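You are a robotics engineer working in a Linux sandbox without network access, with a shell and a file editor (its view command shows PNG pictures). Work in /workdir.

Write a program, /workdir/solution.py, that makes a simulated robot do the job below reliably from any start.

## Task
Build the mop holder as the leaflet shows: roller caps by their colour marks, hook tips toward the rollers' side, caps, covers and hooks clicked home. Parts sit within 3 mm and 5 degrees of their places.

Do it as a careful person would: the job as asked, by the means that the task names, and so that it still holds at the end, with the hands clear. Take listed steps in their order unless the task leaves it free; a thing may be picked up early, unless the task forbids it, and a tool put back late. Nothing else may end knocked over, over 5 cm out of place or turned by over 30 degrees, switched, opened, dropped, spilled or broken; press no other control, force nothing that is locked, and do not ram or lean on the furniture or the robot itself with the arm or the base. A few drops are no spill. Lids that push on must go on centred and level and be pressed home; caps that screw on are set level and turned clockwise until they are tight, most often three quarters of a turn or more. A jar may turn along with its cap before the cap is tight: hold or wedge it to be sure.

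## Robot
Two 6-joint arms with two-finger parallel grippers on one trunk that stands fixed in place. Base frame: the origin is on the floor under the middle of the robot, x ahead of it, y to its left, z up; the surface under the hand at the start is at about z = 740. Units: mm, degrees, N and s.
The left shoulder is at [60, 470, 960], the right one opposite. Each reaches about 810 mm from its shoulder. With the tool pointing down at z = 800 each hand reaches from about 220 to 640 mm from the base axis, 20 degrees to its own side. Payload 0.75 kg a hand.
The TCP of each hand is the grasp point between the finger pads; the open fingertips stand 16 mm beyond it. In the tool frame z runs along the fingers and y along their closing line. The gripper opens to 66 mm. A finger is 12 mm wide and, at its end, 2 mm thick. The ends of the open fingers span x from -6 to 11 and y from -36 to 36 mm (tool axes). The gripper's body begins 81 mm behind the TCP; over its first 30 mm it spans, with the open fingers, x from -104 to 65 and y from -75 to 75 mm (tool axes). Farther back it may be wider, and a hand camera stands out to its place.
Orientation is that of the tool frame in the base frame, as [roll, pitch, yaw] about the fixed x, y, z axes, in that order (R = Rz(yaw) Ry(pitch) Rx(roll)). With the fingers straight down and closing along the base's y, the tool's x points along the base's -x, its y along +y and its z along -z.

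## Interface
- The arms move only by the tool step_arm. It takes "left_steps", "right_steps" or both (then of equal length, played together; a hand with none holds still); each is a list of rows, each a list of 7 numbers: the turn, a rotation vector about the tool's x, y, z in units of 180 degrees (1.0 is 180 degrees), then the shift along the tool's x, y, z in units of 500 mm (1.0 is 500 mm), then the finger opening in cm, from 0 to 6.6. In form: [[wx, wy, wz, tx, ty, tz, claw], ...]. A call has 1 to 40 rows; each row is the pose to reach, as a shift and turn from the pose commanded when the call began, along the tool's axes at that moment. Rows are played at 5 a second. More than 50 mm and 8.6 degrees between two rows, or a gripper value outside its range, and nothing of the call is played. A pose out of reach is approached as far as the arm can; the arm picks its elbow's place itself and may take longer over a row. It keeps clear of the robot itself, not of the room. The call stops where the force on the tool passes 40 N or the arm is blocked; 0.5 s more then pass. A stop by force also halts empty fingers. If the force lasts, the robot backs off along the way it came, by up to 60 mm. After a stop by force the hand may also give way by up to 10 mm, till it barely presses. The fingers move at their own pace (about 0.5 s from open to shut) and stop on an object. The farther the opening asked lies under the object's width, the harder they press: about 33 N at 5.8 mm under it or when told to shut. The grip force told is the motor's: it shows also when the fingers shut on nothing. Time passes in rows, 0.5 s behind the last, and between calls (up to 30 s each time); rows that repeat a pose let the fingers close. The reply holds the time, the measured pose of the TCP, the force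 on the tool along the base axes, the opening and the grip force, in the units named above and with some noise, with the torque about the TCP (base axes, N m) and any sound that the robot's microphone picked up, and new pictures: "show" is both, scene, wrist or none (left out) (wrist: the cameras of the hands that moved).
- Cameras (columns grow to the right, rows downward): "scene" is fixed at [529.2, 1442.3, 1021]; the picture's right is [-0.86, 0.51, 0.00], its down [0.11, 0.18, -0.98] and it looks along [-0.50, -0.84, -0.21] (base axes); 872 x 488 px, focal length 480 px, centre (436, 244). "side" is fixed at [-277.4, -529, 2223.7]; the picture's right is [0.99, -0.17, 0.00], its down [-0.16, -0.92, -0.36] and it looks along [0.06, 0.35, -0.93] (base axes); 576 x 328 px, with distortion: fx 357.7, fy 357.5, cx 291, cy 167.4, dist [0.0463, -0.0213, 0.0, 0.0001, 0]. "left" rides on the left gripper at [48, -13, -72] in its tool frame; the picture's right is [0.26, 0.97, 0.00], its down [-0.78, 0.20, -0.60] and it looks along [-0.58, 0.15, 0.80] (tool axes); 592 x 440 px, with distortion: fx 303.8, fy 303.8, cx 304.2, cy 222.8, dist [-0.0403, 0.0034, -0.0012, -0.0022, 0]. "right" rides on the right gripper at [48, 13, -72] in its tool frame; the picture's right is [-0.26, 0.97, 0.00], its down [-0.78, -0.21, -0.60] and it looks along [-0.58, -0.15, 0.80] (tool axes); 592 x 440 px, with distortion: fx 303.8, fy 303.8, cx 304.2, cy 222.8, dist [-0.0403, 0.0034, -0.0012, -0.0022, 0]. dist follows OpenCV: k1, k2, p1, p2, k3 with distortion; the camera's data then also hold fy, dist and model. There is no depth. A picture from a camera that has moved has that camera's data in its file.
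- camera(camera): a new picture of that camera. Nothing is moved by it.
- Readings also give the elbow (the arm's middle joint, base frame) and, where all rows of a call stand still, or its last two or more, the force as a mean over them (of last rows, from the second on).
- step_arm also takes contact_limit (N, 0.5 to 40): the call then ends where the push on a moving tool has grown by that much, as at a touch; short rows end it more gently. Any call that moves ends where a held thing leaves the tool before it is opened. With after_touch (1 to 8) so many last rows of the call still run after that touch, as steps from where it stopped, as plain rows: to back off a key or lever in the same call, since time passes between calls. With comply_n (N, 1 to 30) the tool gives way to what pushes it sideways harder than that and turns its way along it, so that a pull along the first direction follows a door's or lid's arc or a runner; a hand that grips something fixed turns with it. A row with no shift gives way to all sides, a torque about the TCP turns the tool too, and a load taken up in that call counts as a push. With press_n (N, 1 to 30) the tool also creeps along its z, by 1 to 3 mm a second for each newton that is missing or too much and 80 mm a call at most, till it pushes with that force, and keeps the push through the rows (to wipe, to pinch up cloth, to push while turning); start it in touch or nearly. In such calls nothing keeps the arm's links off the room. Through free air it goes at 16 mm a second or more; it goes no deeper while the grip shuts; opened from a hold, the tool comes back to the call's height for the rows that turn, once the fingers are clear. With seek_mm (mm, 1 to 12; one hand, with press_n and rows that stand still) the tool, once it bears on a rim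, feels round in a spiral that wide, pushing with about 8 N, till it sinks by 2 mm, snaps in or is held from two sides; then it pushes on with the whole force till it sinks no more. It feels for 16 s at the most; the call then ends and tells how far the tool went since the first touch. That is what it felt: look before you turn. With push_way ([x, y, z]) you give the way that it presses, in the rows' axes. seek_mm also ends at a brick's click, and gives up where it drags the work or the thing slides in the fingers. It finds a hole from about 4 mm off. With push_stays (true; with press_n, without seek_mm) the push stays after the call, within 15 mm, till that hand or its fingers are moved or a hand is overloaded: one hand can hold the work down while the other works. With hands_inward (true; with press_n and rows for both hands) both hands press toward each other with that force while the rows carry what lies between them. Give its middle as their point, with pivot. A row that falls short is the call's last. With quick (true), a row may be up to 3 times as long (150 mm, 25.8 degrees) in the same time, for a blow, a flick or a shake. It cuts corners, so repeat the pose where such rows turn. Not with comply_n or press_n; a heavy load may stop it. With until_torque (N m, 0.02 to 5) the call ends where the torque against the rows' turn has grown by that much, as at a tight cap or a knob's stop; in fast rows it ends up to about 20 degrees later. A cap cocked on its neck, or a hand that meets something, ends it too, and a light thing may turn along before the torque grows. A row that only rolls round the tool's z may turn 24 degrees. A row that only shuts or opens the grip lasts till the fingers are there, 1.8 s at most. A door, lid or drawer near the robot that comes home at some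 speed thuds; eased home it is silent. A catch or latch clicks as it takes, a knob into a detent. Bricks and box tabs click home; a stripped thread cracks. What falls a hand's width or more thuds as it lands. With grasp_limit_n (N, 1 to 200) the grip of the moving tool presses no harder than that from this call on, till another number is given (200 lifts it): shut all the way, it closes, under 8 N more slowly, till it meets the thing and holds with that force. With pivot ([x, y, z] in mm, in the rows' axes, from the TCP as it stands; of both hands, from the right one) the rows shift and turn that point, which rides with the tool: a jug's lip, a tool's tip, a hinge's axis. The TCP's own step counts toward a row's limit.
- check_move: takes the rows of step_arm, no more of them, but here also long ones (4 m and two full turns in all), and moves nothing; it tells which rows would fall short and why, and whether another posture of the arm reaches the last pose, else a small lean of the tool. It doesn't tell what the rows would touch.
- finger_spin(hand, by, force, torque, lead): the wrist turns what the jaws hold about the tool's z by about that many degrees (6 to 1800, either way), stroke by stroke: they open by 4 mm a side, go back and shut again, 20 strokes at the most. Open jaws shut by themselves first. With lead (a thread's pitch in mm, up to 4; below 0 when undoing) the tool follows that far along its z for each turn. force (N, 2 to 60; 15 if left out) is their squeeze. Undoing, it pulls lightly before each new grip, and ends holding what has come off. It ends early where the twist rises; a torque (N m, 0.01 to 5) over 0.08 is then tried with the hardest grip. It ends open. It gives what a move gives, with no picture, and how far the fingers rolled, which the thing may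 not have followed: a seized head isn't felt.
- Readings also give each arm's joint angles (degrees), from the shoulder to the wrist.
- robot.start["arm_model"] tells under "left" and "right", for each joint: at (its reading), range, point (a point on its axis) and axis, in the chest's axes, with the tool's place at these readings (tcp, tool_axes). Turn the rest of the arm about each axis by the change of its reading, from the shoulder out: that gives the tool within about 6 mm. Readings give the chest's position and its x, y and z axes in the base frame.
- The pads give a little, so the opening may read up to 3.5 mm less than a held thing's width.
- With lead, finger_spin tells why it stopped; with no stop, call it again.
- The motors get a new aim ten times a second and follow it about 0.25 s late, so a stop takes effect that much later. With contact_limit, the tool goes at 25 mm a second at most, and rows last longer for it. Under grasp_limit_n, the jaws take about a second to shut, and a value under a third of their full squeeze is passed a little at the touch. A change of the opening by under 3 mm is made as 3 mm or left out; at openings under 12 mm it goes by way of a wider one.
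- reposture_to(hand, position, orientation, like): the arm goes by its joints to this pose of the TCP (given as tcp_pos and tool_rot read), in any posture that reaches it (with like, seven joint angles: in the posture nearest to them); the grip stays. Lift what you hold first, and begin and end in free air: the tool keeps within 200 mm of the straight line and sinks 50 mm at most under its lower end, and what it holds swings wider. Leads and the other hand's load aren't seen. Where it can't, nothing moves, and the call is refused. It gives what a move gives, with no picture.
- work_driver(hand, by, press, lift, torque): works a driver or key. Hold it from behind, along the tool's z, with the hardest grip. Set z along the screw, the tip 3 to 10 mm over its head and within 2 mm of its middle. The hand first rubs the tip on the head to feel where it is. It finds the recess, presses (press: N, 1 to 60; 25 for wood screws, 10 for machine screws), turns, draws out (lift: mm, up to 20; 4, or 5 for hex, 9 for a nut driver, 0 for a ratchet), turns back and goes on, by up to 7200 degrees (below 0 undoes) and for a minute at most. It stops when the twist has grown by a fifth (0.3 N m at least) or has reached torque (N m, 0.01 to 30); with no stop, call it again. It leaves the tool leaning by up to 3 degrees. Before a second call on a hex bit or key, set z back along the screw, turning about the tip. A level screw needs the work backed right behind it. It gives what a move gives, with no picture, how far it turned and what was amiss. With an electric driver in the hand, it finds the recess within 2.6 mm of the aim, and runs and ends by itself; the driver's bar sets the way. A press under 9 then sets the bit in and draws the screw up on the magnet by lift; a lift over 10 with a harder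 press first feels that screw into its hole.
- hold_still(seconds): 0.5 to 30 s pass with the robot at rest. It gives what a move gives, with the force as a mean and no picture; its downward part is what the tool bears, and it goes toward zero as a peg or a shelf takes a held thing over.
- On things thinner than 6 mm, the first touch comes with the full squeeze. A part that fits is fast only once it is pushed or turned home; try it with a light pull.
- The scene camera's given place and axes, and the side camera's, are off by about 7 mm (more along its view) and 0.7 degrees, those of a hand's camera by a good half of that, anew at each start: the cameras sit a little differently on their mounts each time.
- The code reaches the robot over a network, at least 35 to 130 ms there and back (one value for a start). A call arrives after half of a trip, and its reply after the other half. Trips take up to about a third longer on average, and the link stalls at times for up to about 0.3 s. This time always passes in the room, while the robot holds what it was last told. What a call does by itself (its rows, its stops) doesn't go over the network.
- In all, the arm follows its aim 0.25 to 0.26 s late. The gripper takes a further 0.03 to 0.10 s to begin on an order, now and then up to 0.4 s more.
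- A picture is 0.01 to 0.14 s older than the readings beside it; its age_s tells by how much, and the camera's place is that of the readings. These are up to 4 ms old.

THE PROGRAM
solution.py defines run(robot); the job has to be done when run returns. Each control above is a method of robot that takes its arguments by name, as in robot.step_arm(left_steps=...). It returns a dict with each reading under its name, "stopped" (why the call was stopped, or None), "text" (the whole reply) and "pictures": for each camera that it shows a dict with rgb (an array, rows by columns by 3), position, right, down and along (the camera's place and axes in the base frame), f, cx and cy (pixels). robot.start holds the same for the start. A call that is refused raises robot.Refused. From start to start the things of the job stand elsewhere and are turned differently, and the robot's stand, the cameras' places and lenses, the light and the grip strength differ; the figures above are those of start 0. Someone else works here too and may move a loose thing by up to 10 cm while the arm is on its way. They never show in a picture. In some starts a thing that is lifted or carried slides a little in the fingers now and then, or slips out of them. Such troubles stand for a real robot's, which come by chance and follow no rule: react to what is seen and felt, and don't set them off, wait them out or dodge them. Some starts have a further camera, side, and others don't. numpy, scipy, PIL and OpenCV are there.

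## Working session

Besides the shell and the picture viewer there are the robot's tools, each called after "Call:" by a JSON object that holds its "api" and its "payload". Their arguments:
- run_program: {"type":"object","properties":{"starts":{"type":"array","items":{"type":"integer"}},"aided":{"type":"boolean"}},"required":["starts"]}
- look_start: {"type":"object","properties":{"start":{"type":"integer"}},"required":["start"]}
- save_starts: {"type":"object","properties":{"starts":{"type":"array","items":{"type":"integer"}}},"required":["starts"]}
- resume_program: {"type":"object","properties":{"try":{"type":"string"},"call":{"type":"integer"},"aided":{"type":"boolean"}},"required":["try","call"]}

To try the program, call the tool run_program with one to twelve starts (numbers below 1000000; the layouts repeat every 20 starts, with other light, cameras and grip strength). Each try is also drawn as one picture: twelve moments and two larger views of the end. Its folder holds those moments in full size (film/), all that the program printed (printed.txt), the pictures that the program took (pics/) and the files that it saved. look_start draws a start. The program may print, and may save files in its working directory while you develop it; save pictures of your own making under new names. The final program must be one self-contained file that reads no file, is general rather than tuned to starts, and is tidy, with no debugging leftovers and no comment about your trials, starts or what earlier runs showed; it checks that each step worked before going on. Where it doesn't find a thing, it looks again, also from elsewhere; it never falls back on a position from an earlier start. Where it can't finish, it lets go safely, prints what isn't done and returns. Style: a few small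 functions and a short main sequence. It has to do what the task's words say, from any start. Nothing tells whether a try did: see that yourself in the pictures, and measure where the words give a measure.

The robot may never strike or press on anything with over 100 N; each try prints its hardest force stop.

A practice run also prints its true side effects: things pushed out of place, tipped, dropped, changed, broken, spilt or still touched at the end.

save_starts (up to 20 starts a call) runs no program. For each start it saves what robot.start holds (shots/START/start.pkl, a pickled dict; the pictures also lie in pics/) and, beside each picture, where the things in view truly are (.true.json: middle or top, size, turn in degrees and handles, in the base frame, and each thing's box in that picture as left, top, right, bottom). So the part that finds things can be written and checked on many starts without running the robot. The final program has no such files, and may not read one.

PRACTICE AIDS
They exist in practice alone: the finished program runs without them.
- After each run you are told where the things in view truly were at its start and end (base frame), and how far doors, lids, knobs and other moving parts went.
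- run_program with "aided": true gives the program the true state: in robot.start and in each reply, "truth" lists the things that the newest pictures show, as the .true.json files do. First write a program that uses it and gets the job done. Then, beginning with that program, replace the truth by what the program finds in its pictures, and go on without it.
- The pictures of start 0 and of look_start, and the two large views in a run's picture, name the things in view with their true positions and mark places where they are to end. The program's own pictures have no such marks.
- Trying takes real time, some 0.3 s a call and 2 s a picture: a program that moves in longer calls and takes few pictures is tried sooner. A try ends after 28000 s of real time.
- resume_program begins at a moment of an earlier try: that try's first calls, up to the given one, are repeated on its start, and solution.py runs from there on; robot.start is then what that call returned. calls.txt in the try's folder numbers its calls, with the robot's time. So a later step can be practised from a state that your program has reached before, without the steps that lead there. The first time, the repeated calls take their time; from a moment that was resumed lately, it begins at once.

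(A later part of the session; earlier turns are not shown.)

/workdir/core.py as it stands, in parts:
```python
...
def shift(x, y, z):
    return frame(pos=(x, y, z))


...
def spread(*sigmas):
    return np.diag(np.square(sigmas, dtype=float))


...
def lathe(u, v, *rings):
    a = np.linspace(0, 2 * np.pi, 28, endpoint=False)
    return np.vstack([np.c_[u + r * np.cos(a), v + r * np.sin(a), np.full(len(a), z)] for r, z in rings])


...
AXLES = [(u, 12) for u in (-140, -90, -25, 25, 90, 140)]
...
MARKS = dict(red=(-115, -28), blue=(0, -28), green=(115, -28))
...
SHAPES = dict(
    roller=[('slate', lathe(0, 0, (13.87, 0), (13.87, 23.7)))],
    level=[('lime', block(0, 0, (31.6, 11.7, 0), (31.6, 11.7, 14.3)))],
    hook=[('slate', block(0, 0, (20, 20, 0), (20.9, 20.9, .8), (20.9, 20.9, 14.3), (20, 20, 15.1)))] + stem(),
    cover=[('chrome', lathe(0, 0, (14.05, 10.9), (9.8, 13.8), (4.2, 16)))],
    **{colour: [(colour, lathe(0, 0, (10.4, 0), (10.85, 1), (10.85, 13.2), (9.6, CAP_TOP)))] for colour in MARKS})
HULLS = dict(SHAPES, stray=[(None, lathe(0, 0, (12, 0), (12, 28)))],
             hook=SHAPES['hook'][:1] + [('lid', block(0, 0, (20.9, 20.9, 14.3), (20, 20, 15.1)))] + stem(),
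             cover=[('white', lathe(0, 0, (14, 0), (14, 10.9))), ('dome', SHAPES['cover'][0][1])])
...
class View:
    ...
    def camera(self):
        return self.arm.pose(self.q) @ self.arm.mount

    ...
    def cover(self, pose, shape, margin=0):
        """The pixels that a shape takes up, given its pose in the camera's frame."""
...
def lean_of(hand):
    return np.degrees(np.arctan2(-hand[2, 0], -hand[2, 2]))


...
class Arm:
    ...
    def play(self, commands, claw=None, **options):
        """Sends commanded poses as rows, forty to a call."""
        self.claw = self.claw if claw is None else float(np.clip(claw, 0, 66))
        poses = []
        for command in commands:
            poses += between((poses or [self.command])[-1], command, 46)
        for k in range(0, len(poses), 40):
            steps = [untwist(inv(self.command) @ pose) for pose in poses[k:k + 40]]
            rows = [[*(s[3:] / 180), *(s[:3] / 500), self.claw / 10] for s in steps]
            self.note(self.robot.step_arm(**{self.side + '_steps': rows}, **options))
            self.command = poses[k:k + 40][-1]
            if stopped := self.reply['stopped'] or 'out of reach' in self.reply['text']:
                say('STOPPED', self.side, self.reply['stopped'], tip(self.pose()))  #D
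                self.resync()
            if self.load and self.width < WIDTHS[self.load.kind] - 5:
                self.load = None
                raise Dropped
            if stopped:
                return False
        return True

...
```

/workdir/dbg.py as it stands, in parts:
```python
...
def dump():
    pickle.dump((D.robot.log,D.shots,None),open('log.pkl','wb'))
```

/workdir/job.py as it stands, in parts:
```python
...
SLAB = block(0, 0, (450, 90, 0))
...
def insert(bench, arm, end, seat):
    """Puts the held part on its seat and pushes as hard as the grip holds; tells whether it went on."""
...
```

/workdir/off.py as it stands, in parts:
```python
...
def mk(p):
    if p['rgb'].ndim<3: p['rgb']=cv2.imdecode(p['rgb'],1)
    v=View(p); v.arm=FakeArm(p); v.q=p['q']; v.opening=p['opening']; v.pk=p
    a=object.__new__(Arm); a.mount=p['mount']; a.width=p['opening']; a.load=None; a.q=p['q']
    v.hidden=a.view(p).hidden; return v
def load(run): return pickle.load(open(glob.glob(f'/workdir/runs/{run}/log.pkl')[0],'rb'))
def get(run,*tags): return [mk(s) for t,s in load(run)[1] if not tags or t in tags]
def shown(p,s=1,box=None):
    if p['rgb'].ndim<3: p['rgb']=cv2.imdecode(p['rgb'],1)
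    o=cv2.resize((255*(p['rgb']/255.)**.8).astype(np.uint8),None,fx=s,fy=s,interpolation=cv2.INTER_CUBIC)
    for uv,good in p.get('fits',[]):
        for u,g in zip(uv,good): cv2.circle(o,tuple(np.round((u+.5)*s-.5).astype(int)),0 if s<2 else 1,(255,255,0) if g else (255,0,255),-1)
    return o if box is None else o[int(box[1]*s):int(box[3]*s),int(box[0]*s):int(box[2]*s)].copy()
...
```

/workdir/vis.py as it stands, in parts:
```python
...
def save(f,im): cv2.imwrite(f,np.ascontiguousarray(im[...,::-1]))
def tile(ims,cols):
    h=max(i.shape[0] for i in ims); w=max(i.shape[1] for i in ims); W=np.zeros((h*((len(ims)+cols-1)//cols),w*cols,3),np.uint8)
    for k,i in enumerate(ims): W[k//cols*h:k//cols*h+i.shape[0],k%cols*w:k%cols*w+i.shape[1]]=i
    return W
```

View /workdir/v/a.png

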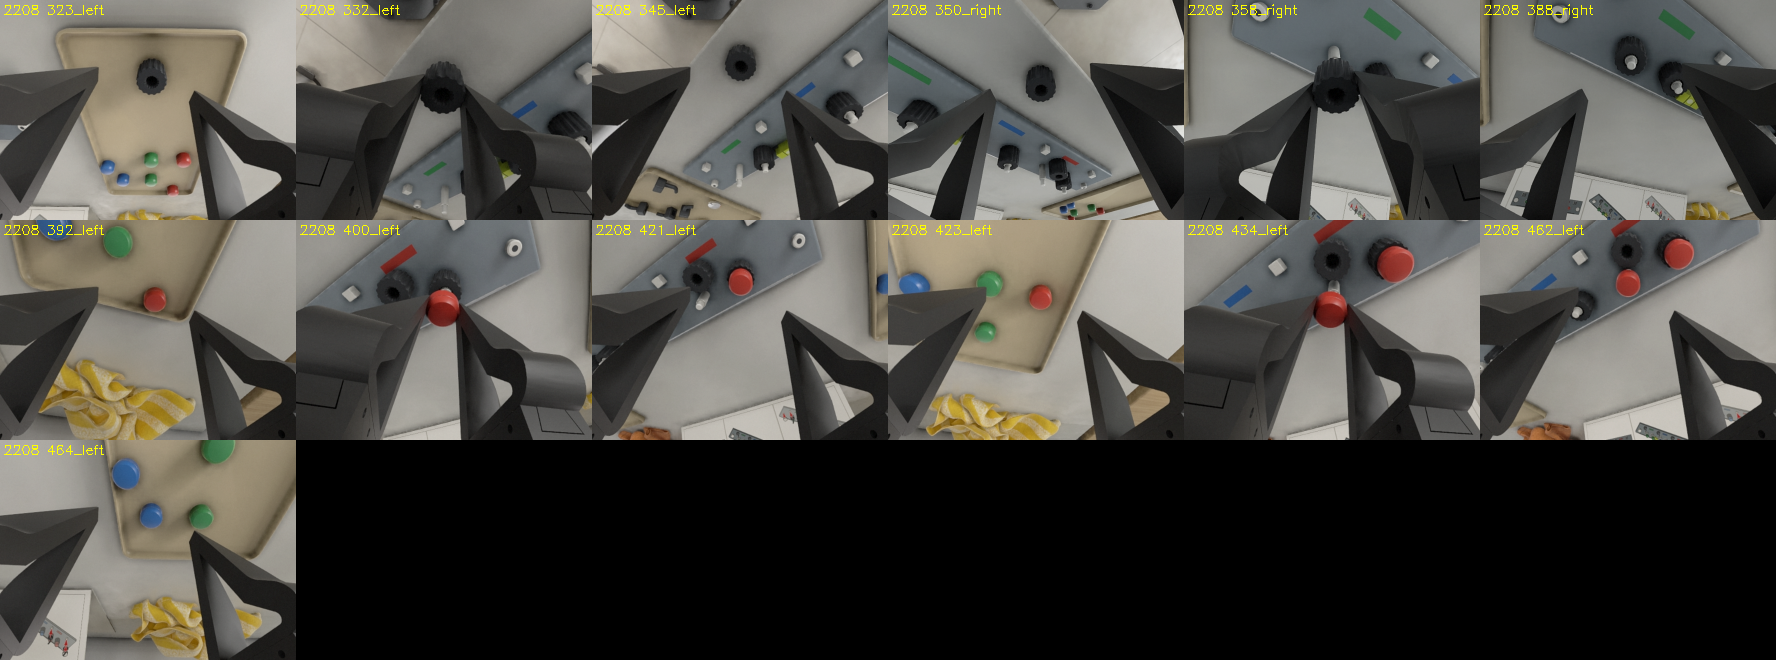

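```bash
cd /workdir && ls runs/054_start2208/film; python3 - <<'E'
import cv2,numpy as np,glob
ims=[]
for n in ('248_left','250_left','259_left','282_left','297_left','320_left','332_left','345_left','350_right'):
    im=cv2.imread('runs/054_start2208/pics/%s.png'%n); im=(255*(im/255.)**.7).astype(np.uint8)
    cv2.putText(im,n,(3,18),0,.6,(0,255,255),1); ims.append(im)
cv2.imwrite('v/a.png',np.vstack([np.hstack(ims[k:k+3]) for k in (0,3,6)]))
E
grep -n camera runs/054_start2208/calls.txt | sed -n 30,50p | tr '\n' ';'
```

```text
00_0s.png
01_39s.png
02_91s.png
03_129s.png
04_209s.png
05_289s.png
06_454s.png
07_620s.png
08_763s.png
09_891s.png
10_1105s.png
11_1225s.png
114:114 165.6 s camera;121:121 176.2 s camera;148:148 201.1 s camera;150:150 204.0 s camera;157:157 214.7 s camera;181:181 237.5 s camera;183:183 241.2 s camera;192:192 253.7 s camera;215:215 279.0 s camera;217:217 283.6 s camera;225:225 295.9 s camera;247:247 316.8 s camera;249:249 324.1 s camera;252:252 328.2 s camera;260:260 344.6 s camera;282:282 369.1 s camera;285:285 374.3 s camera;293:293 387.3 s camera;306:306 400.3 s camera;310:310 409.4 s camera;318:318 420.5 s camera;
```

View /workdir/v/a.png

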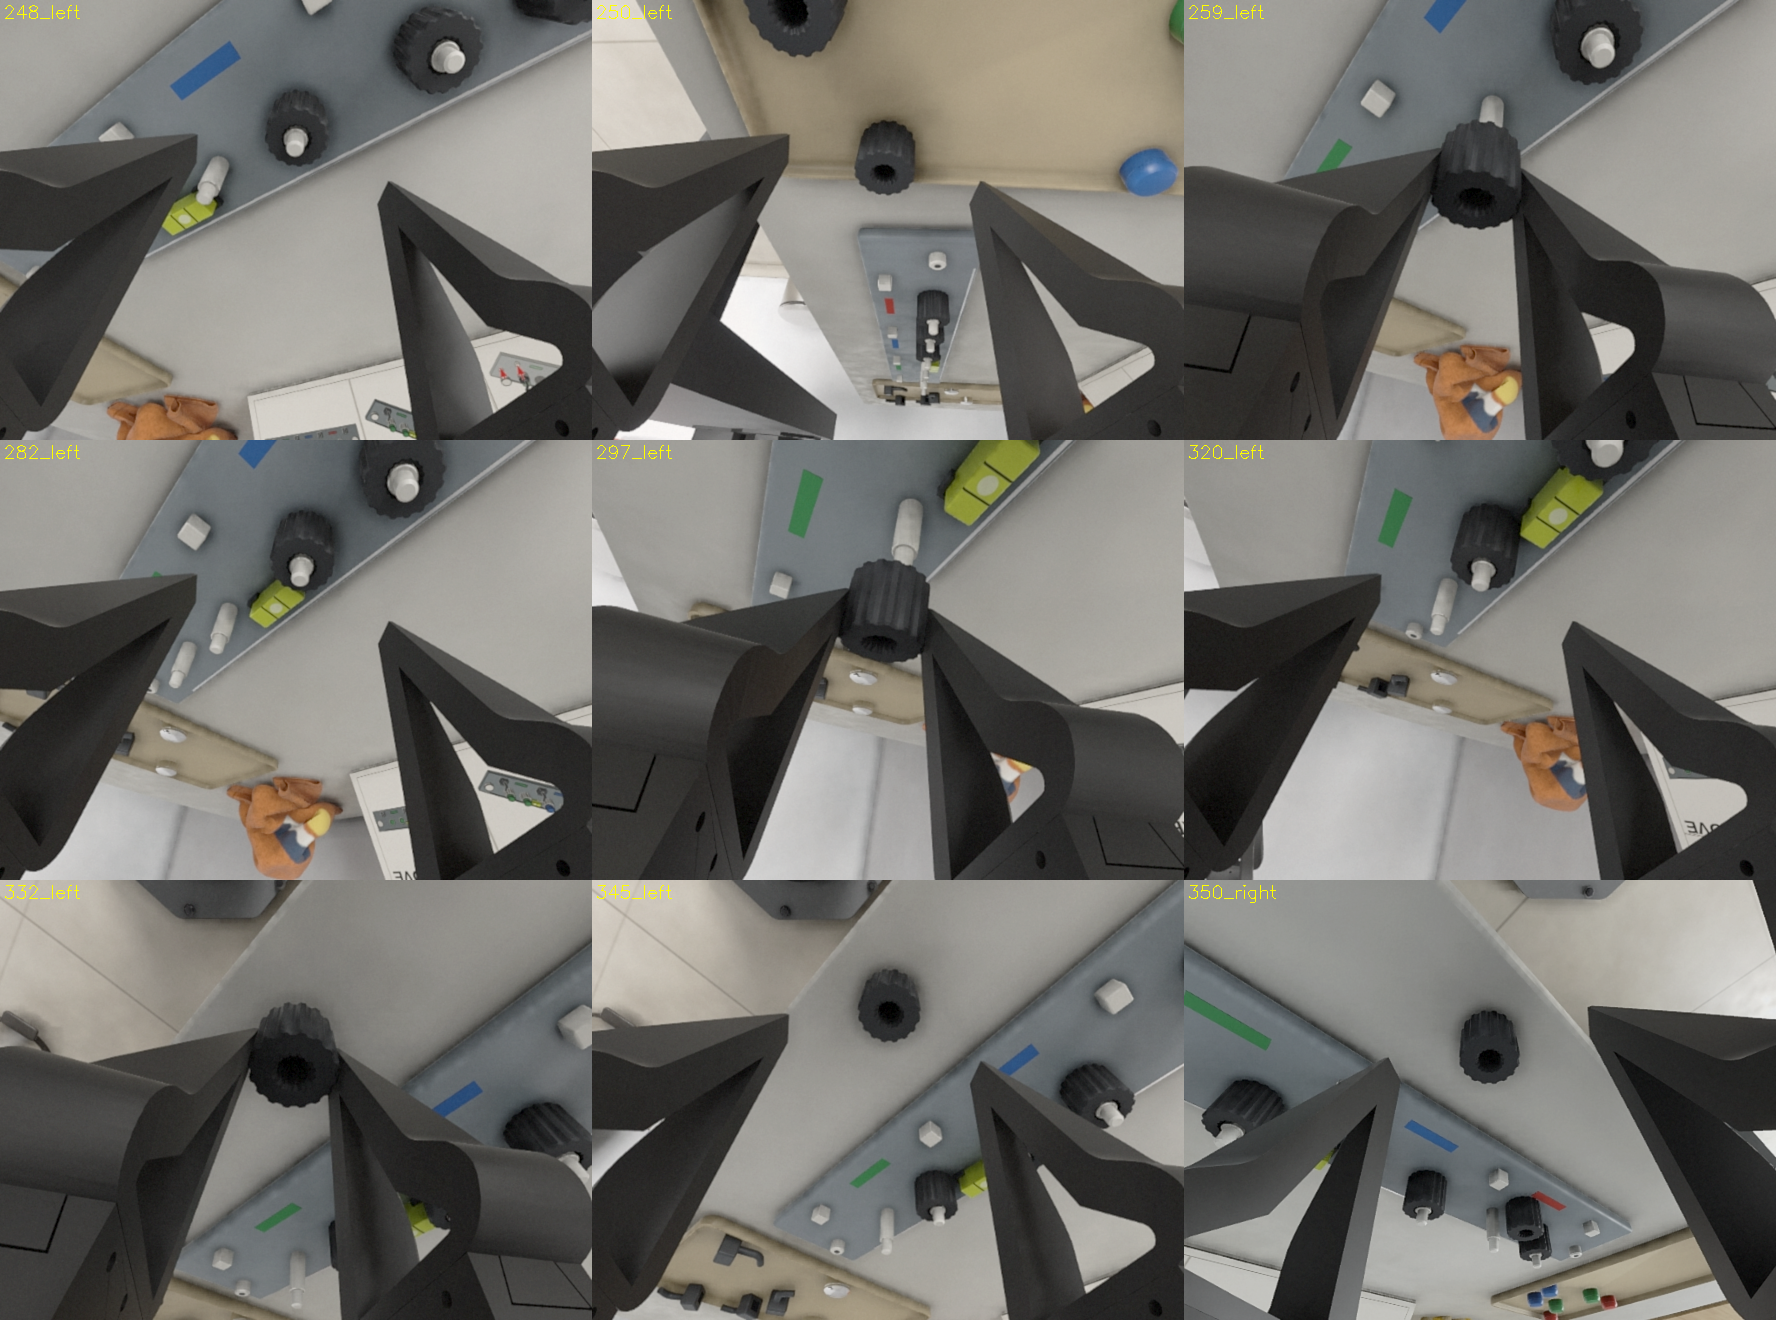

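```bash
cd /workdir && cat > solution.py <<'E'
import sys; sys.path.insert(0, '/workdir'); import dbg
def run(robot):
    robot.camera(camera='scene')
E
sed -n 215,312p runs/054_start2208/calls.txt | sed 's/step_arm/S/; s/ s / /' | tr '\n' ';'
```

```text
215 279.0 camera;216 283.5 S;217 283.6 camera;218 286.2 S;219 287.8 S;220 288.6 S;221 289.5 S;222 290.7 S;223 292.3 S;224 295.8 S;225 295.9 camera;226 297.0 S;227 297.9 S;228 298.7 S;229 299.6 S;230 300.4 S;231 301.2 S;232 302.1 S;233 302.9 S;234 303.7 S;235 304.6 S;236 305.4 S;237 306.2 S;238 307.0 S;239 307.9 S;240 308.9 S;241 309.7 S;242 310.6 S;243 312.2 S;244 313.4 S;245 315.5 S;246 316.7 S;247 316.8 camera;248 324.0 S;249 324.1 camera;250 326.4 S;251 328.1 S;252 328.2 camera;253 330.5 S;254 331.3 S;255 333.0 S;256 333.8 S;257 335.0 S;258 336.7 S;259 344.5 S;260 344.6 camera;261 345.7 S;262 346.6 S;263 347.4 S;264 348.2 S;265 349.1 S;266 349.9 S;267 350.7 S;268 351.6 S;269 352.4 S;270 356.6 S;271 357.4 S;272 358.3 S;273 359.1 S;274 359.9 S;275 360.8 S;276 361.6 S;277 362.4 S;278 364.1 S;279 365.7 S;280 367.8 S;281 369.0 S;282 369.1 camera;283 370.5 S;284 374.2 S;285 374.3 camera;286 376.5 S;287 377.3 S;288 378.9 S;289 379.8 S;290 381.0 S;291 382.6 S;292 387.2 S;293 387.3 camera;294 388.1 S;295 389.0 S;296 389.8 S;297 390.6 S;298 391.5 S;299 392.5 S;300 393.4 S;301 394.2 S;302 395.0 S;303 396.9 S;304 398.9 S;305 400.2 S;306 400.3 camera;307 402.0 S;308 405.7 S;309 409.3 S;310 409.4 camera;311 411.0 S;312 412.8 S;
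```

Call:
{"api": "resume_program", "payload": {"try": "054_start2208", "call": 260}}

```text
start 2208: the program ran to its end; ended at 345 s after 1 calls; force stops 0; side effects: rack roller is still touched; rack roller does not stay where it was left; picture: runs/055_start2208/film.png
truly, at the start (base frame, mm): mop holder plate middle [458.0, 36.0, 763.0], turned -118.0 degrees; rubber roller middle [312.0, 436.0, 756.0], turned -16.0 degrees; rubber roller middle [324.0, 384.0, 756.0], turned 89.0 degrees; rubber roller middle [350.0, 319.0, 756.0], turned -116.0 degrees; rubber roller middle [384.0, 434.0, 756.0], turned 89.0 degrees; rubber roller middle [420.0, 384.0, 756.0], turned 173.0 degrees; rubber roller middle [404.0, 330.0, 756.0], turned -40.0 degrees; spirit level middle [462.0, -433.0, 747.0], turned 148.0 degrees; red roller cap middle [565.0, 424.0, 752.0], turned 1.0 degrees; red roller cap middle [464.0, 433.0, 752.0], turned 89.0 degrees; blue roller cap middle [523.0, 332.0, 752.0], turned 89.0 degrees; blue roller cap middle [484.0, 311.0, 752.0], turned -93.0 degrees; green roller cap middle [524.0, 382.0, 752.0], turned 89.0 degrees; green roller cap middle [464.0, 383.0, 752.0], turned 89.0 degrees; cloth hook middle [348.0, -257.0, 755.0], turned 11.0 degrees; cloth hook middle [345.0, -400.0, 755.0], turned 35.0 degrees
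truly, at the end (base frame, mm): mop holder plate middle [381.0, 22.0, 763.0], turned -88.0 degrees; rubber roller middle [393.0, -68.0, 806.0], turned 166.0 degrees; rubber roller middle [322.0, 385.0, 756.0], turned 89.0 degrees; rubber roller middle [393.0, -2.0, 764.0], turned -71.0 degrees; rubber roller middle [388.0, 162.0, 764.0], turned 29.0 degrees; rubber roller middle [392.0, 48.0, 764.0], turned 144.0 degrees; rubber roller middle [367.0, 124.0, 764.0], turned -97.0 degrees; spirit level middle [406.0, -35.0, 759.0], turned 92.0 degrees; red roller cap middle [564.0, 425.0, 752.0], turned 0.0 degrees; red roller cap middle [463.0, 433.0, 752.0], turned 89.0 degrees; blue roller cap middle [522.0, 332.0, 752.0], turned 89.0 degrees; blue roller cap middle [482.0, 312.0, 752.0], turned -93.0 degrees; green roller cap middle [522.0, 382.0, 752.0], turned 89.0 degrees; green roller cap middle [462.0, 383.0, 752.0], turned 89.0 degrees; cloth hook middle [348.0, -257.0, 755.0], turned 11.0 degrees; cloth hook middle [345.0, -400.0, 755.0], turned 35.0 degrees
```

Call:
{"api": "resume_program", "payload": {"try": "054_start2208", "call": 252}}

```text
start 2208: the program ran to its end; ended at 328 s after 1 calls; force stops 0; side effects: none; picture: runs/056_start2208/film.png
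truly, at the start (base frame, mm): mop holder plate middle [458.0, 36.0, 763.0], turned -118.0 degrees; rubber roller middle [312.0, 436.0, 756.0], turned -16.0 degrees; rubber roller middle [324.0, 384.0, 756.0], turned 89.0 degrees; rubber roller middle [350.0, 319.0, 756.0], turned -116.0 degrees; rubber roller middle [384.0, 434.0, 756.0], turned 89.0 degrees; rubber roller middle [420.0, 384.0, 756.0], turned 173.0 degrees; rubber roller middle [404.0, 330.0, 756.0], turned -40.0 degrees; spirit level middle [462.0, -433.0, 747.0], turned 148.0 degrees; red roller cap middle [565.0, 424.0, 752.0], turned 1.0 degrees; red roller cap middle [464.0, 433.0, 752.0], turned 89.0 degrees; blue roller cap middle [523.0, 332.0, 752.0], turned 89.0 degrees; blue roller cap middle [484.0, 311.0, 752.0], turned -93.0 degrees; green roller cap middle [524.0, 382.0, 752.0], turned 89.0 degrees; green roller cap middle [464.0, 383.0, 752.0], turned 89.0 degrees; cloth hook middle [348.0, -257.0, 755.0], turned 11.0 degrees; cloth hook middle [345.0, -400.0, 755.0], turned 35.0 degrees
truly, at the end (base frame, mm): mop holder plate middle [381.0, 22.0, 763.0], turned -88.0 degrees; rubber roller middle [311.0, 437.0, 756.0], turned -16.0 degrees; rubber roller middle [322.0, 385.0, 756.0], turned 89.0 degrees; rubber roller middle [393.0, -2.0, 764.0], turned -71.0 degrees; rubber roller middle [388.0, 162.0, 764.0], turned 29.0 degrees; rubber roller middle [392.0, 48.0, 764.0], turned 144.0 degrees; rubber roller middle [367.0, 124.0, 764.0], turned -97.0 degrees; spirit level middle [406.0, -35.0, 759.0], turned 92.0 degrees; red roller cap middle [564.0, 425.0, 752.0], turned 0.0 degrees; red roller cap middle [463.0, 433.0, 752.0], turned 89.0 degrees; blue roller cap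 middle [522.0, 332.0, 752.0], turned 89.0 degrees; blue roller cap middle [482.0, 312.0, 752.0], turned -93.0 degrees; green roller cap middle [522.0, 382.0, 752.0], turned 89.0 degrees; green roller cap middle [462.0, 383.0, 752.0], turned 89.0 degrees; cloth hook middle [348.0, -257.0, 755.0], turned 11.0 degrees; cloth hook middle [345.0, -400.0, 755.0], turned 35.0 degrees
```

Call:
{"api": "resume_program", "payload": {"try": "054_start2208", "call": 247}}

```text
start 2208: the program ran to its end; ended at 317 s after 1 calls; force stops 0; side effects: none; picture: runs/057_start2208/film.png
truly, at the start (base frame, mm): mop holder plate middle [458.0, 36.0, 763.0], turned -118.0 degrees; rubber roller middle [312.0, 436.0, 756.0], turned -16.0 degrees; rubber roller middle [324.0, 384.0, 756.0], turned 89.0 degrees; rubber roller middle [350.0, 319.0, 756.0], turned -116.0 degrees; rubber roller middle [384.0, 434.0, 756.0], turned 89.0 degrees; rubber roller middle [420.0, 384.0, 756.0], turned 173.0 degrees; rubber roller middle [404.0, 330.0, 756.0], turned -40.0 degrees; spirit level middle [462.0, -433.0, 747.0], turned 148.0 degrees; red roller cap middle [565.0, 424.0, 752.0], turned 1.0 degrees; red roller cap middle [464.0, 433.0, 752.0], turned 89.0 degrees; blue roller cap middle [523.0, 332.0, 752.0], turned 89.0 degrees; blue roller cap middle [484.0, 311.0, 752.0], turned -93.0 degrees; green roller cap middle [524.0, 382.0, 752.0], turned 89.0 degrees; green roller cap middle [464.0, 383.0, 752.0], turned 89.0 degrees; cloth hook middle [348.0, -257.0, 755.0], turned 11.0 degrees; cloth hook middle [345.0, -400.0, 755.0], turned 35.0 degrees
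truly, at the end (base frame, mm): mop holder plate middle [381.0, 22.0, 763.0], turned -88.0 degrees; rubber roller middle [311.0, 437.0, 756.0], turned -16.0 degrees; rubber roller middle [322.0, 385.0, 756.0], turned 89.0 degrees; rubber roller middle [393.0, -2.0, 764.0], turned -71.0 degrees; rubber roller middle [388.0, 162.0, 764.0], turned 29.0 degrees; rubber roller middle [392.0, 48.0, 764.0], turned 144.0 degrees; rubber roller middle [367.0, 124.0, 764.0], turned -97.0 degrees; spirit level middle [406.0, -35.0, 759.0], turned 92.0 degrees; red roller cap middle [564.0, 425.0, 752.0], turned 0.0 degrees; red roller cap middle [463.0, 433.0, 752.0], turned 89.0 degrees; blue roller cap middle [522.0, 332.0, 752.0], turned 89.0 degrees; blue roller cap middle [482.0, 312.0, 752.0], turned -93.0 degrees; green roller cap middle [522.0, 382.0, 752.0], turned 89.0 degrees; green roller cap middle [462.0, 383.0, 752.0], turned 89.0 degrees; cloth hook middle [348.0, -257.0, 755.0], turned 11.0 degrees; cloth hook middle [345.0, -400.0, 755.0], turned 35.0 degrees
```

```bash
cd /workdir && cp bak/solution_final_054.py solution.py && sed -n '570p;640,641p' core.py; ls -d runs/*/log.pkl | sed 's/runs.//; s/_start.*//' | uniq -c | tr '\n' ';'; python3 - <<'E'
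import sys; sys.path.insert(0,'/workdir')
from off import *
import glob,os
f=sorted(glob.glob('runs/03*/log.pkl'))[-1]; print(f)
S=load(f.split('/')[1])[1]
for k,p in S[30:50]: print(k,[x for x in p if x not in('rgb','f','cx','cy','dist','q','side','mount','cam','cast','errors','fits','opening')], p.get('held',[None])[0], len(p['plate'][1]) if 'plate' in p else None)
E
```

```text
        say('   in hand', fit.hits, *['%.2f' % f.share for f in fits], axes @ untwist(inv(held) @ self.mount @ fit.pose), 'SLID' if fit is not fits[0] else ''); note(view, fit, held=held, kind=self.load.kind)  #D
        say('   plate', fit.hits, '%.2f' % fit.share, fit.state[-3:], fit.state[-3:] - self.state[-3:]); note(view, plate=(self.plate(), list(self.placed)))  #D
        note(view, fit)  #D
      1 003;      1 005;      3 006;      1 007;      2 008;      1 009;      1 010;      2 015;      6 016;      1 017;      4 018;      6 019;      8 027;     12 029;      2 030;     12 031;     12 032;     12 033;      1 035;      3 036;     12 037;      2 042;      4 043;      4 044;      4 045;      1 047;      4 049;      4 050;     12 053;runs/037_start1230/log.pkl
171 ['held', 'kind'] [-1.   0.  -0.2  7. ] None
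183 ['floor'] None None
187 ['floor'] None None
194 ['held', 'kind', 'plate'] [-1.   0.  -0.2  8.1] 2
217 ['plate'] None 2
220 ['floor'] None None
231 ['held', 'kind', 'plate'] [-0.9  0.  -0.5 10.1] 3
254 ['plate'] None 3
257 ['floor'] None None
268 ['held', 'kind', 'plate'] [-0.9  0.  -0.3  8.8] 4
290 ['plate'] None 4
292 ['floor'] None None
300 ['held', 'kind', 'plate'] [-1.   0.  -0.1  5.5] 5
327 ['plate'] None 5
329 ['floor'] None None
338 ['held', 'kind', 'plate'] [-1.   0.   0.   3.8] 6
363 ['plate'] None 6
365 ['floor'] None None
374 ['held', 'kind'] [-1.   0.  -0.2  4.4] None
387 ['floor'] None None
```

```bash
cd /workdir && cat > /tmp/bare.py <<'E'
import sys; sys.path.insert(0,'/workdir')
from off import *
from job import *
import os,pickle
out=[]
for f in sorted(glob.glob('/workdir/runs/0[23]*/log.pkl')):
    run=f.split('/')[-2]
    if run<'027': continue
    for k,p in load(run)[1]:
        if 'held' not in p or 'plate' not in p or p['kind'] not in ('roller',*MARKS): continue
        v=mk(p); plate,placed=p['plate']
        held=v.arm.pose()@p['held']; loc=(inv(plate)@held)[:3,3]
        at=min(AXLES,key=lambda a:norm(loc[:2]-a))
        if norm(loc[:2]-at)>8 or loc[2]>60: continue
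        v.hidden|=v.cover(inv(p['mount'])@p['held'],HULLS[p['kind']],4)
        pose=inv(v.camera())@plate
        grey=v.smooth.mean(2)
        ref=np.median(grey[v.cover(pose,[(None,SLAB)])&~v.hidden])
        r=[]
        for pts in (lathe(*at,(3,0),(3,10)),lathe(*at,(3,2),(3,6)),lathe(*at,(4,0),(4,14))):
            m=v.cover(pose,[(None,pts)])&~v.hidden
            r+=[m.sum(),np.median(grey[m])/ref if m.any() else np.nan]
        fit=v.fit(pose@shift(*at,0),SHAPES['roller'],spread(.7,.7,1.5,4,4,.5),(5,4,3,2),step=3)
        out.append((run,k,p['kind'],r+[fit.share,fit.hits,lean_of(v.arm.pose())]))
pickle.dump(out,open('/tmp/bare.pkl','wb'))
np.set_printoptions(precision=2)
for bare in (0,1):
    a=np.array([o[3] for o in out if (o[2]=='roller')==bare]); print('bare' if bare else 'roller on',len(a),np.isnan(a).sum(0)); print(np.nanpercentile(a,[0,1,5,50,95,99,100],axis=0))
E
time python3 /tmp/bare.py
```

```text
roller on 452 [  0 138   0 138   0 136   0   0   0]
[[   0.      0.17    0.      0.16    0.      0.2     0.      0.    -10.73]
 [   9.04    0.24    3.55    0.2    39.06    0.25    0.      0.    -10.3 ]
 [ 109.1     0.27   94.65    0.26  176.1     0.27    0.08    5.1    -4.48]
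 [ 286.      0.32  191.      0.31  541.5     0.32    0.66   40.      9.78]
 [ 460.7     1.17  279.45    1.16  866.6     1.1     0.87   76.     29.93]
 [ 495.94    1.76  305.      1.78  936.45    1.68    0.92   84.     30.52]
 [ 553.      1.93  349.      1.92 1062.      1.86    0.94   98.     30.87]]
bare 524 [  0 196   0 208   0 183   0   0   0]
[[   0.      0.21    0.      0.19    0.      0.23    0.      0.    -10.49]
 [   0.      0.23    0.      0.22    0.      0.23    0.      0.    -10.03]
 [   0.      0.24    0.      0.24    0.      0.25    0.      0.     -5.38]
 [ 221.5     1.42  167.      1.42  335.5     1.37    0.      0.      5.46]
 [ 431.55    1.81  259.55    1.82  812.85    1.75    0.66   31.     29.38]
 [ 481.16    1.87  287.54    1.91  898.02    1.82    0.75   39.     29.97]
 [ 581.      1.97  351.      1.98 1074.      1.9     0.9    55.     30.12]]
numpy/_core/fromnumeric.py:3860: RuntimeWarning: Mean of empty slice.
  return _methods._mean(a, axis=axis, dtype=dtype,
numpy/_core/_methods.py:144: RuntimeWarning: invalid value encountered in divide
  ret = ret.dtype.type(ret / rcount)

real	0m30.980s
user	0m21.815s
sys	0m2.041s
```

```bash
cd /workdir && sed -i 's/\[(None,SLAB)\]/[(None,block(at[0],0,(80,80,0)))]/' /tmp/bare.py && cat >> /tmp/bare.py <<'E'
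odd=[o for o in out if o[2]!='roller' and not o[3][1]<.6]
print(len(odd),[(o[0][:3]+o[0][9:],o[1],o[3][0],round(float(o[3][1]),1)) for o in odd][:40])
odd2=[o for o in out if o[2]=='roller' and o[3][1]<1.1 and o[3][0]>60]
print(len(odd2))
ims=[]
for o in odd[::max(1,len(odd)//12)][:12]+odd2[::max(1,len(odd2)//12)][:12]:
    p=dict(load(o[0])[1])[o[1]]; p['fits']=[]; im=shown(p)[40:260,150:446].copy(); cv2.putText(im,'%s %d %.2f'%(o[0][:3]+o[0][9:],o[1],o[3][1]),(3,14),0,.45,(255,255,0),1); ims.append(im)
save('/workdir/v/a.png',tile(ims,6))
E
python3 /tmp/bare.py 2>&1 | grep -v -i 'warn\|return\|ret ='
```

```text
roller on 452 [0 4 0 4 0 2 0 0 0]
[[   0.      0.18    0.      0.17    0.      0.21    0.      0.    -10.73]
 [   9.04    0.26    3.55    0.25   39.06    0.27    0.      0.    -10.3 ]
 [ 109.1     0.29   94.65    0.28  176.1     0.29    0.08    5.1    -4.48]
 [ 286.      0.35  191.      0.35  541.5     0.36    0.66   40.      9.78]
 [ 460.7     1.11  279.45    1.09  866.6     1.09    0.87   76.     29.93]
 [ 495.94    1.74  305.      1.75  936.45    1.69    0.92   84.     30.52]
 [ 553.      1.91  349.      1.95 1062.      1.85    0.94   98.     30.87]]
bare 524 [ 0 68  0 80  0 55  0  0  0]
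[[   0.      0.22    0.      0.2     0.      0.24    0.      0.    -10.49]
 [   0.      0.24    0.      0.24    0.      0.24    0.      0.    -10.03]
 [   0.      0.26    0.      0.26    0.      0.26    0.      0.     -5.38]
 [ 221.5     1.51  167.      1.52  335.5     1.47    0.      0.      5.46]
 [ 431.55    1.83  259.55    1.84  812.85    1.78    0.66   31.     29.38]
 [ 481.16    1.92  287.54    1.91  898.02    1.87    0.75   39.     29.97]
 [ 581.      2.01  351.      2.01 1074.      1.94    0.9    55.     30.12]]
29 [('027109', 539, np.int64(278), 1.6), ('029118', 390, np.int64(0), nan), ('030135', 926, np.int64(260), 1.3), ('030141', 610, np.int64(227), 1.3), ('030141', 632, np.int64(223), 1.0), ('030141', 740, np.int64(355), 1.6), ('032318', 384, np.int64(0), nan), ('033570', 432, np.int64(0), nan), ('036702', 115, np.int64(243), 1.7), ('036702', 245, np.int64(296), 1.7), ('036702', 304, np.int64(322), 1.7), ('036702', 451, np.int64(266), 1.4), ('036702', 532, np.int64(264), 1.4), ('036702', 635, np.int64(275), 1.4), ('036859', 98, np.int64(205), 1.8), ('036859', 205, np.int64(229), 1.7), ('036859', 256, np.int64(282), 1.5), ('036859', 310, np.int64(347), 1.5), ('036859', 386, np.int64(229), 1.4), ('036859', 522, np.int64(233), 1.3), ('036934', 121, np.int64(257), 1.5), ('036934', 273, np.int64(52), 1.1), ('036934', 289, np.int64(33), 0.6), ('036934', 308, np.int64(0), nan), ('036934', 387, np.int64(270), 1.5), ('036934', 447, np.int64(470), 1.8), ('036934', 530, np.int64(248), 1.9), ('036934', 592, np.int64(318), 1.9), ('036934', 705, np.int64(254), 1.9)]
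68
```

View /workdir/v/a.png

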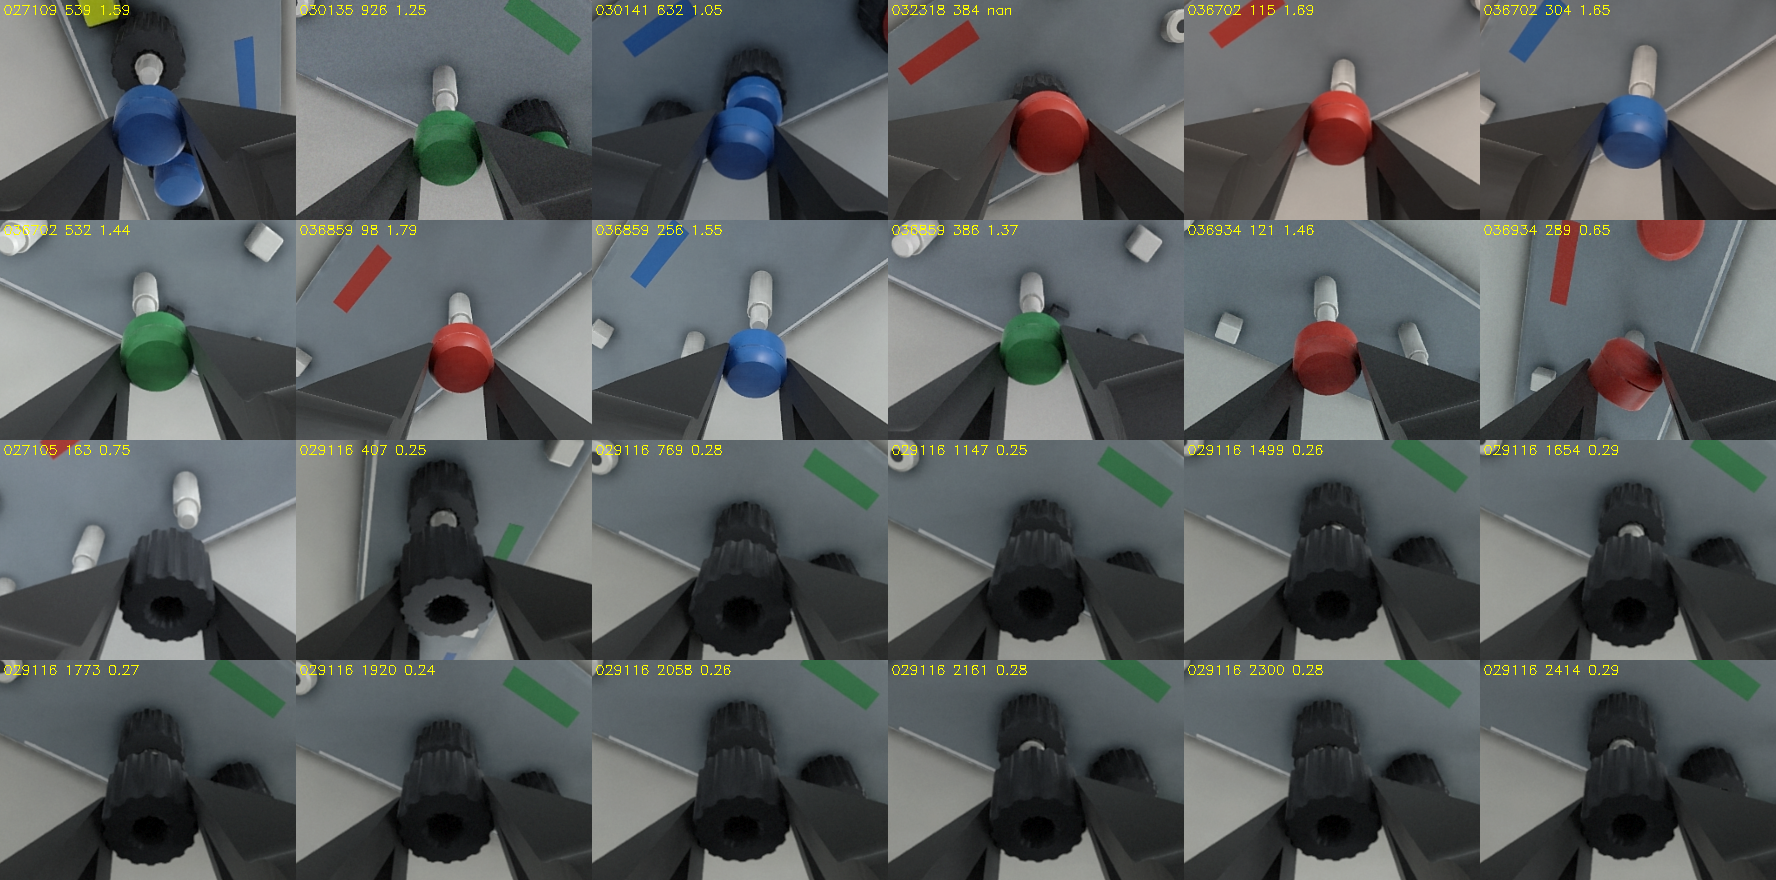

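```bash
cd /workdir && grep -n "placed\|\.empty" core.py find.py job.py | cut -c1-170; sed -n '/^def secure/,$p' job.py
```

```text
core.py:607:        self.placed = []
core.py:625:        fit = view.fit(pose, PLATE + self.placed, doubt, reaches)
core.py:640:        say('   plate', fit.hits, '%.2f' % fit.share, fit.state[-3:], fit.state[-3:] - self.state[-3:]); note(view, plate=(self.plate(), list(self.placed)))  
job.py:59:        self.trays, self.loose, self.empty = {}, [], list(SEATS)
job.py:79:        solids = moved(self.plate(), [(None, SLAB)] + PLATE + self.placed)
job.py:116:        lookalikes = [(look, points) for look, points in PLATE + self.placed if look != 'black']
job.py:119:        found = plan.parts(self.floor(), [seat.kind for seat in self.empty])
job.py:120:        note(view, *[part.fit for part in found], floor=(dict(self.trays), self.plate(), list(self.placed)))  #D
job.py:707:            bench.placed += moved(seat.pose, SHAPES[seat.kind])
job.py:708:            bench.empty.remove(seat)
job.py:744:        print('Not done, as %s: %s' % (reason, ', '.join(seat.kind for seat in bench.empty)))
def secure(bench, arm, seat, clicks):
    """Tells whether a part is home: a push fit clicks, the level lies flat. If not, it looks where the part is."""
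    if click_home(bench, seat, clicks) if seat.clicks else seat.kind != 'level' or lies_flat(bench, arm, seat):
        return True
    say('   NOT HOME')  #D
    bench.fallen.add(seat.kind)
    point = (bench.plate() @ seat.pose)[:3, 3]
    bench.notice(bench.look_at(arm, point, 200, arm.heading(point), -15))
    return False


def mount(bench, seat):
    """Brings a part to its seat, by as many carries as it takes, and sees it home."""
    for _ in range(30):
        move, clicks = choose(bench, seat), bench.clicks()
        if carry(bench, move, seat) and secure(bench, move.arm, seat, clicks):
            bench.placed += moved(seat.pose, SHAPES[seat.kind])
            bench.empty.remove(seat)
            say('   RESULT', seat.kind, 'ok')  #D
            return
    raise Stuck('no %s could be mounted' % seat.kind)


def prepare(bench):
    """Finds the plate, the trays and the loose parts, and brings the plate within reach."""
    for arm in bench.arms[::-1]:
        calibrate(bench, arm)
    for arm in bench.arms:
        find_tray_of(bench, arm)
    haul(bench)
    for _ in IN_TRAY * 2:
        survey(bench)


def withdraw(bench, arm):
    """Lets go of whatever the hand still holds and takes it clear of the work."""
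    with suppress(Dropped, Stuck, arm.robot.Refused):
        if arm.load:
            put_away(bench, arm)
    if not arm.claw:
        let_go(arm, 36)
    park(arm)


def run(robot):
    robot = Rec(robot)  #D
    bench = Bench(robot)
    try:
        prepare(bench)
        for seat in SEATS:
            mount(bench, seat)
        note(bench.look_at(bench.arms[1], bench.plate()[:3, 3], 330, 0, -20), final=1)  #D
    except (Stuck, robot.Refused) as reason:
        print('Not done, as %s: %s' % (reason, ', '.join(seat.kind for seat in bench.empty)))
    finally:  #D
        dump()  #D
    for arm in bench.arms:
        withdraw(bench, arm)
    dump()  #D
```

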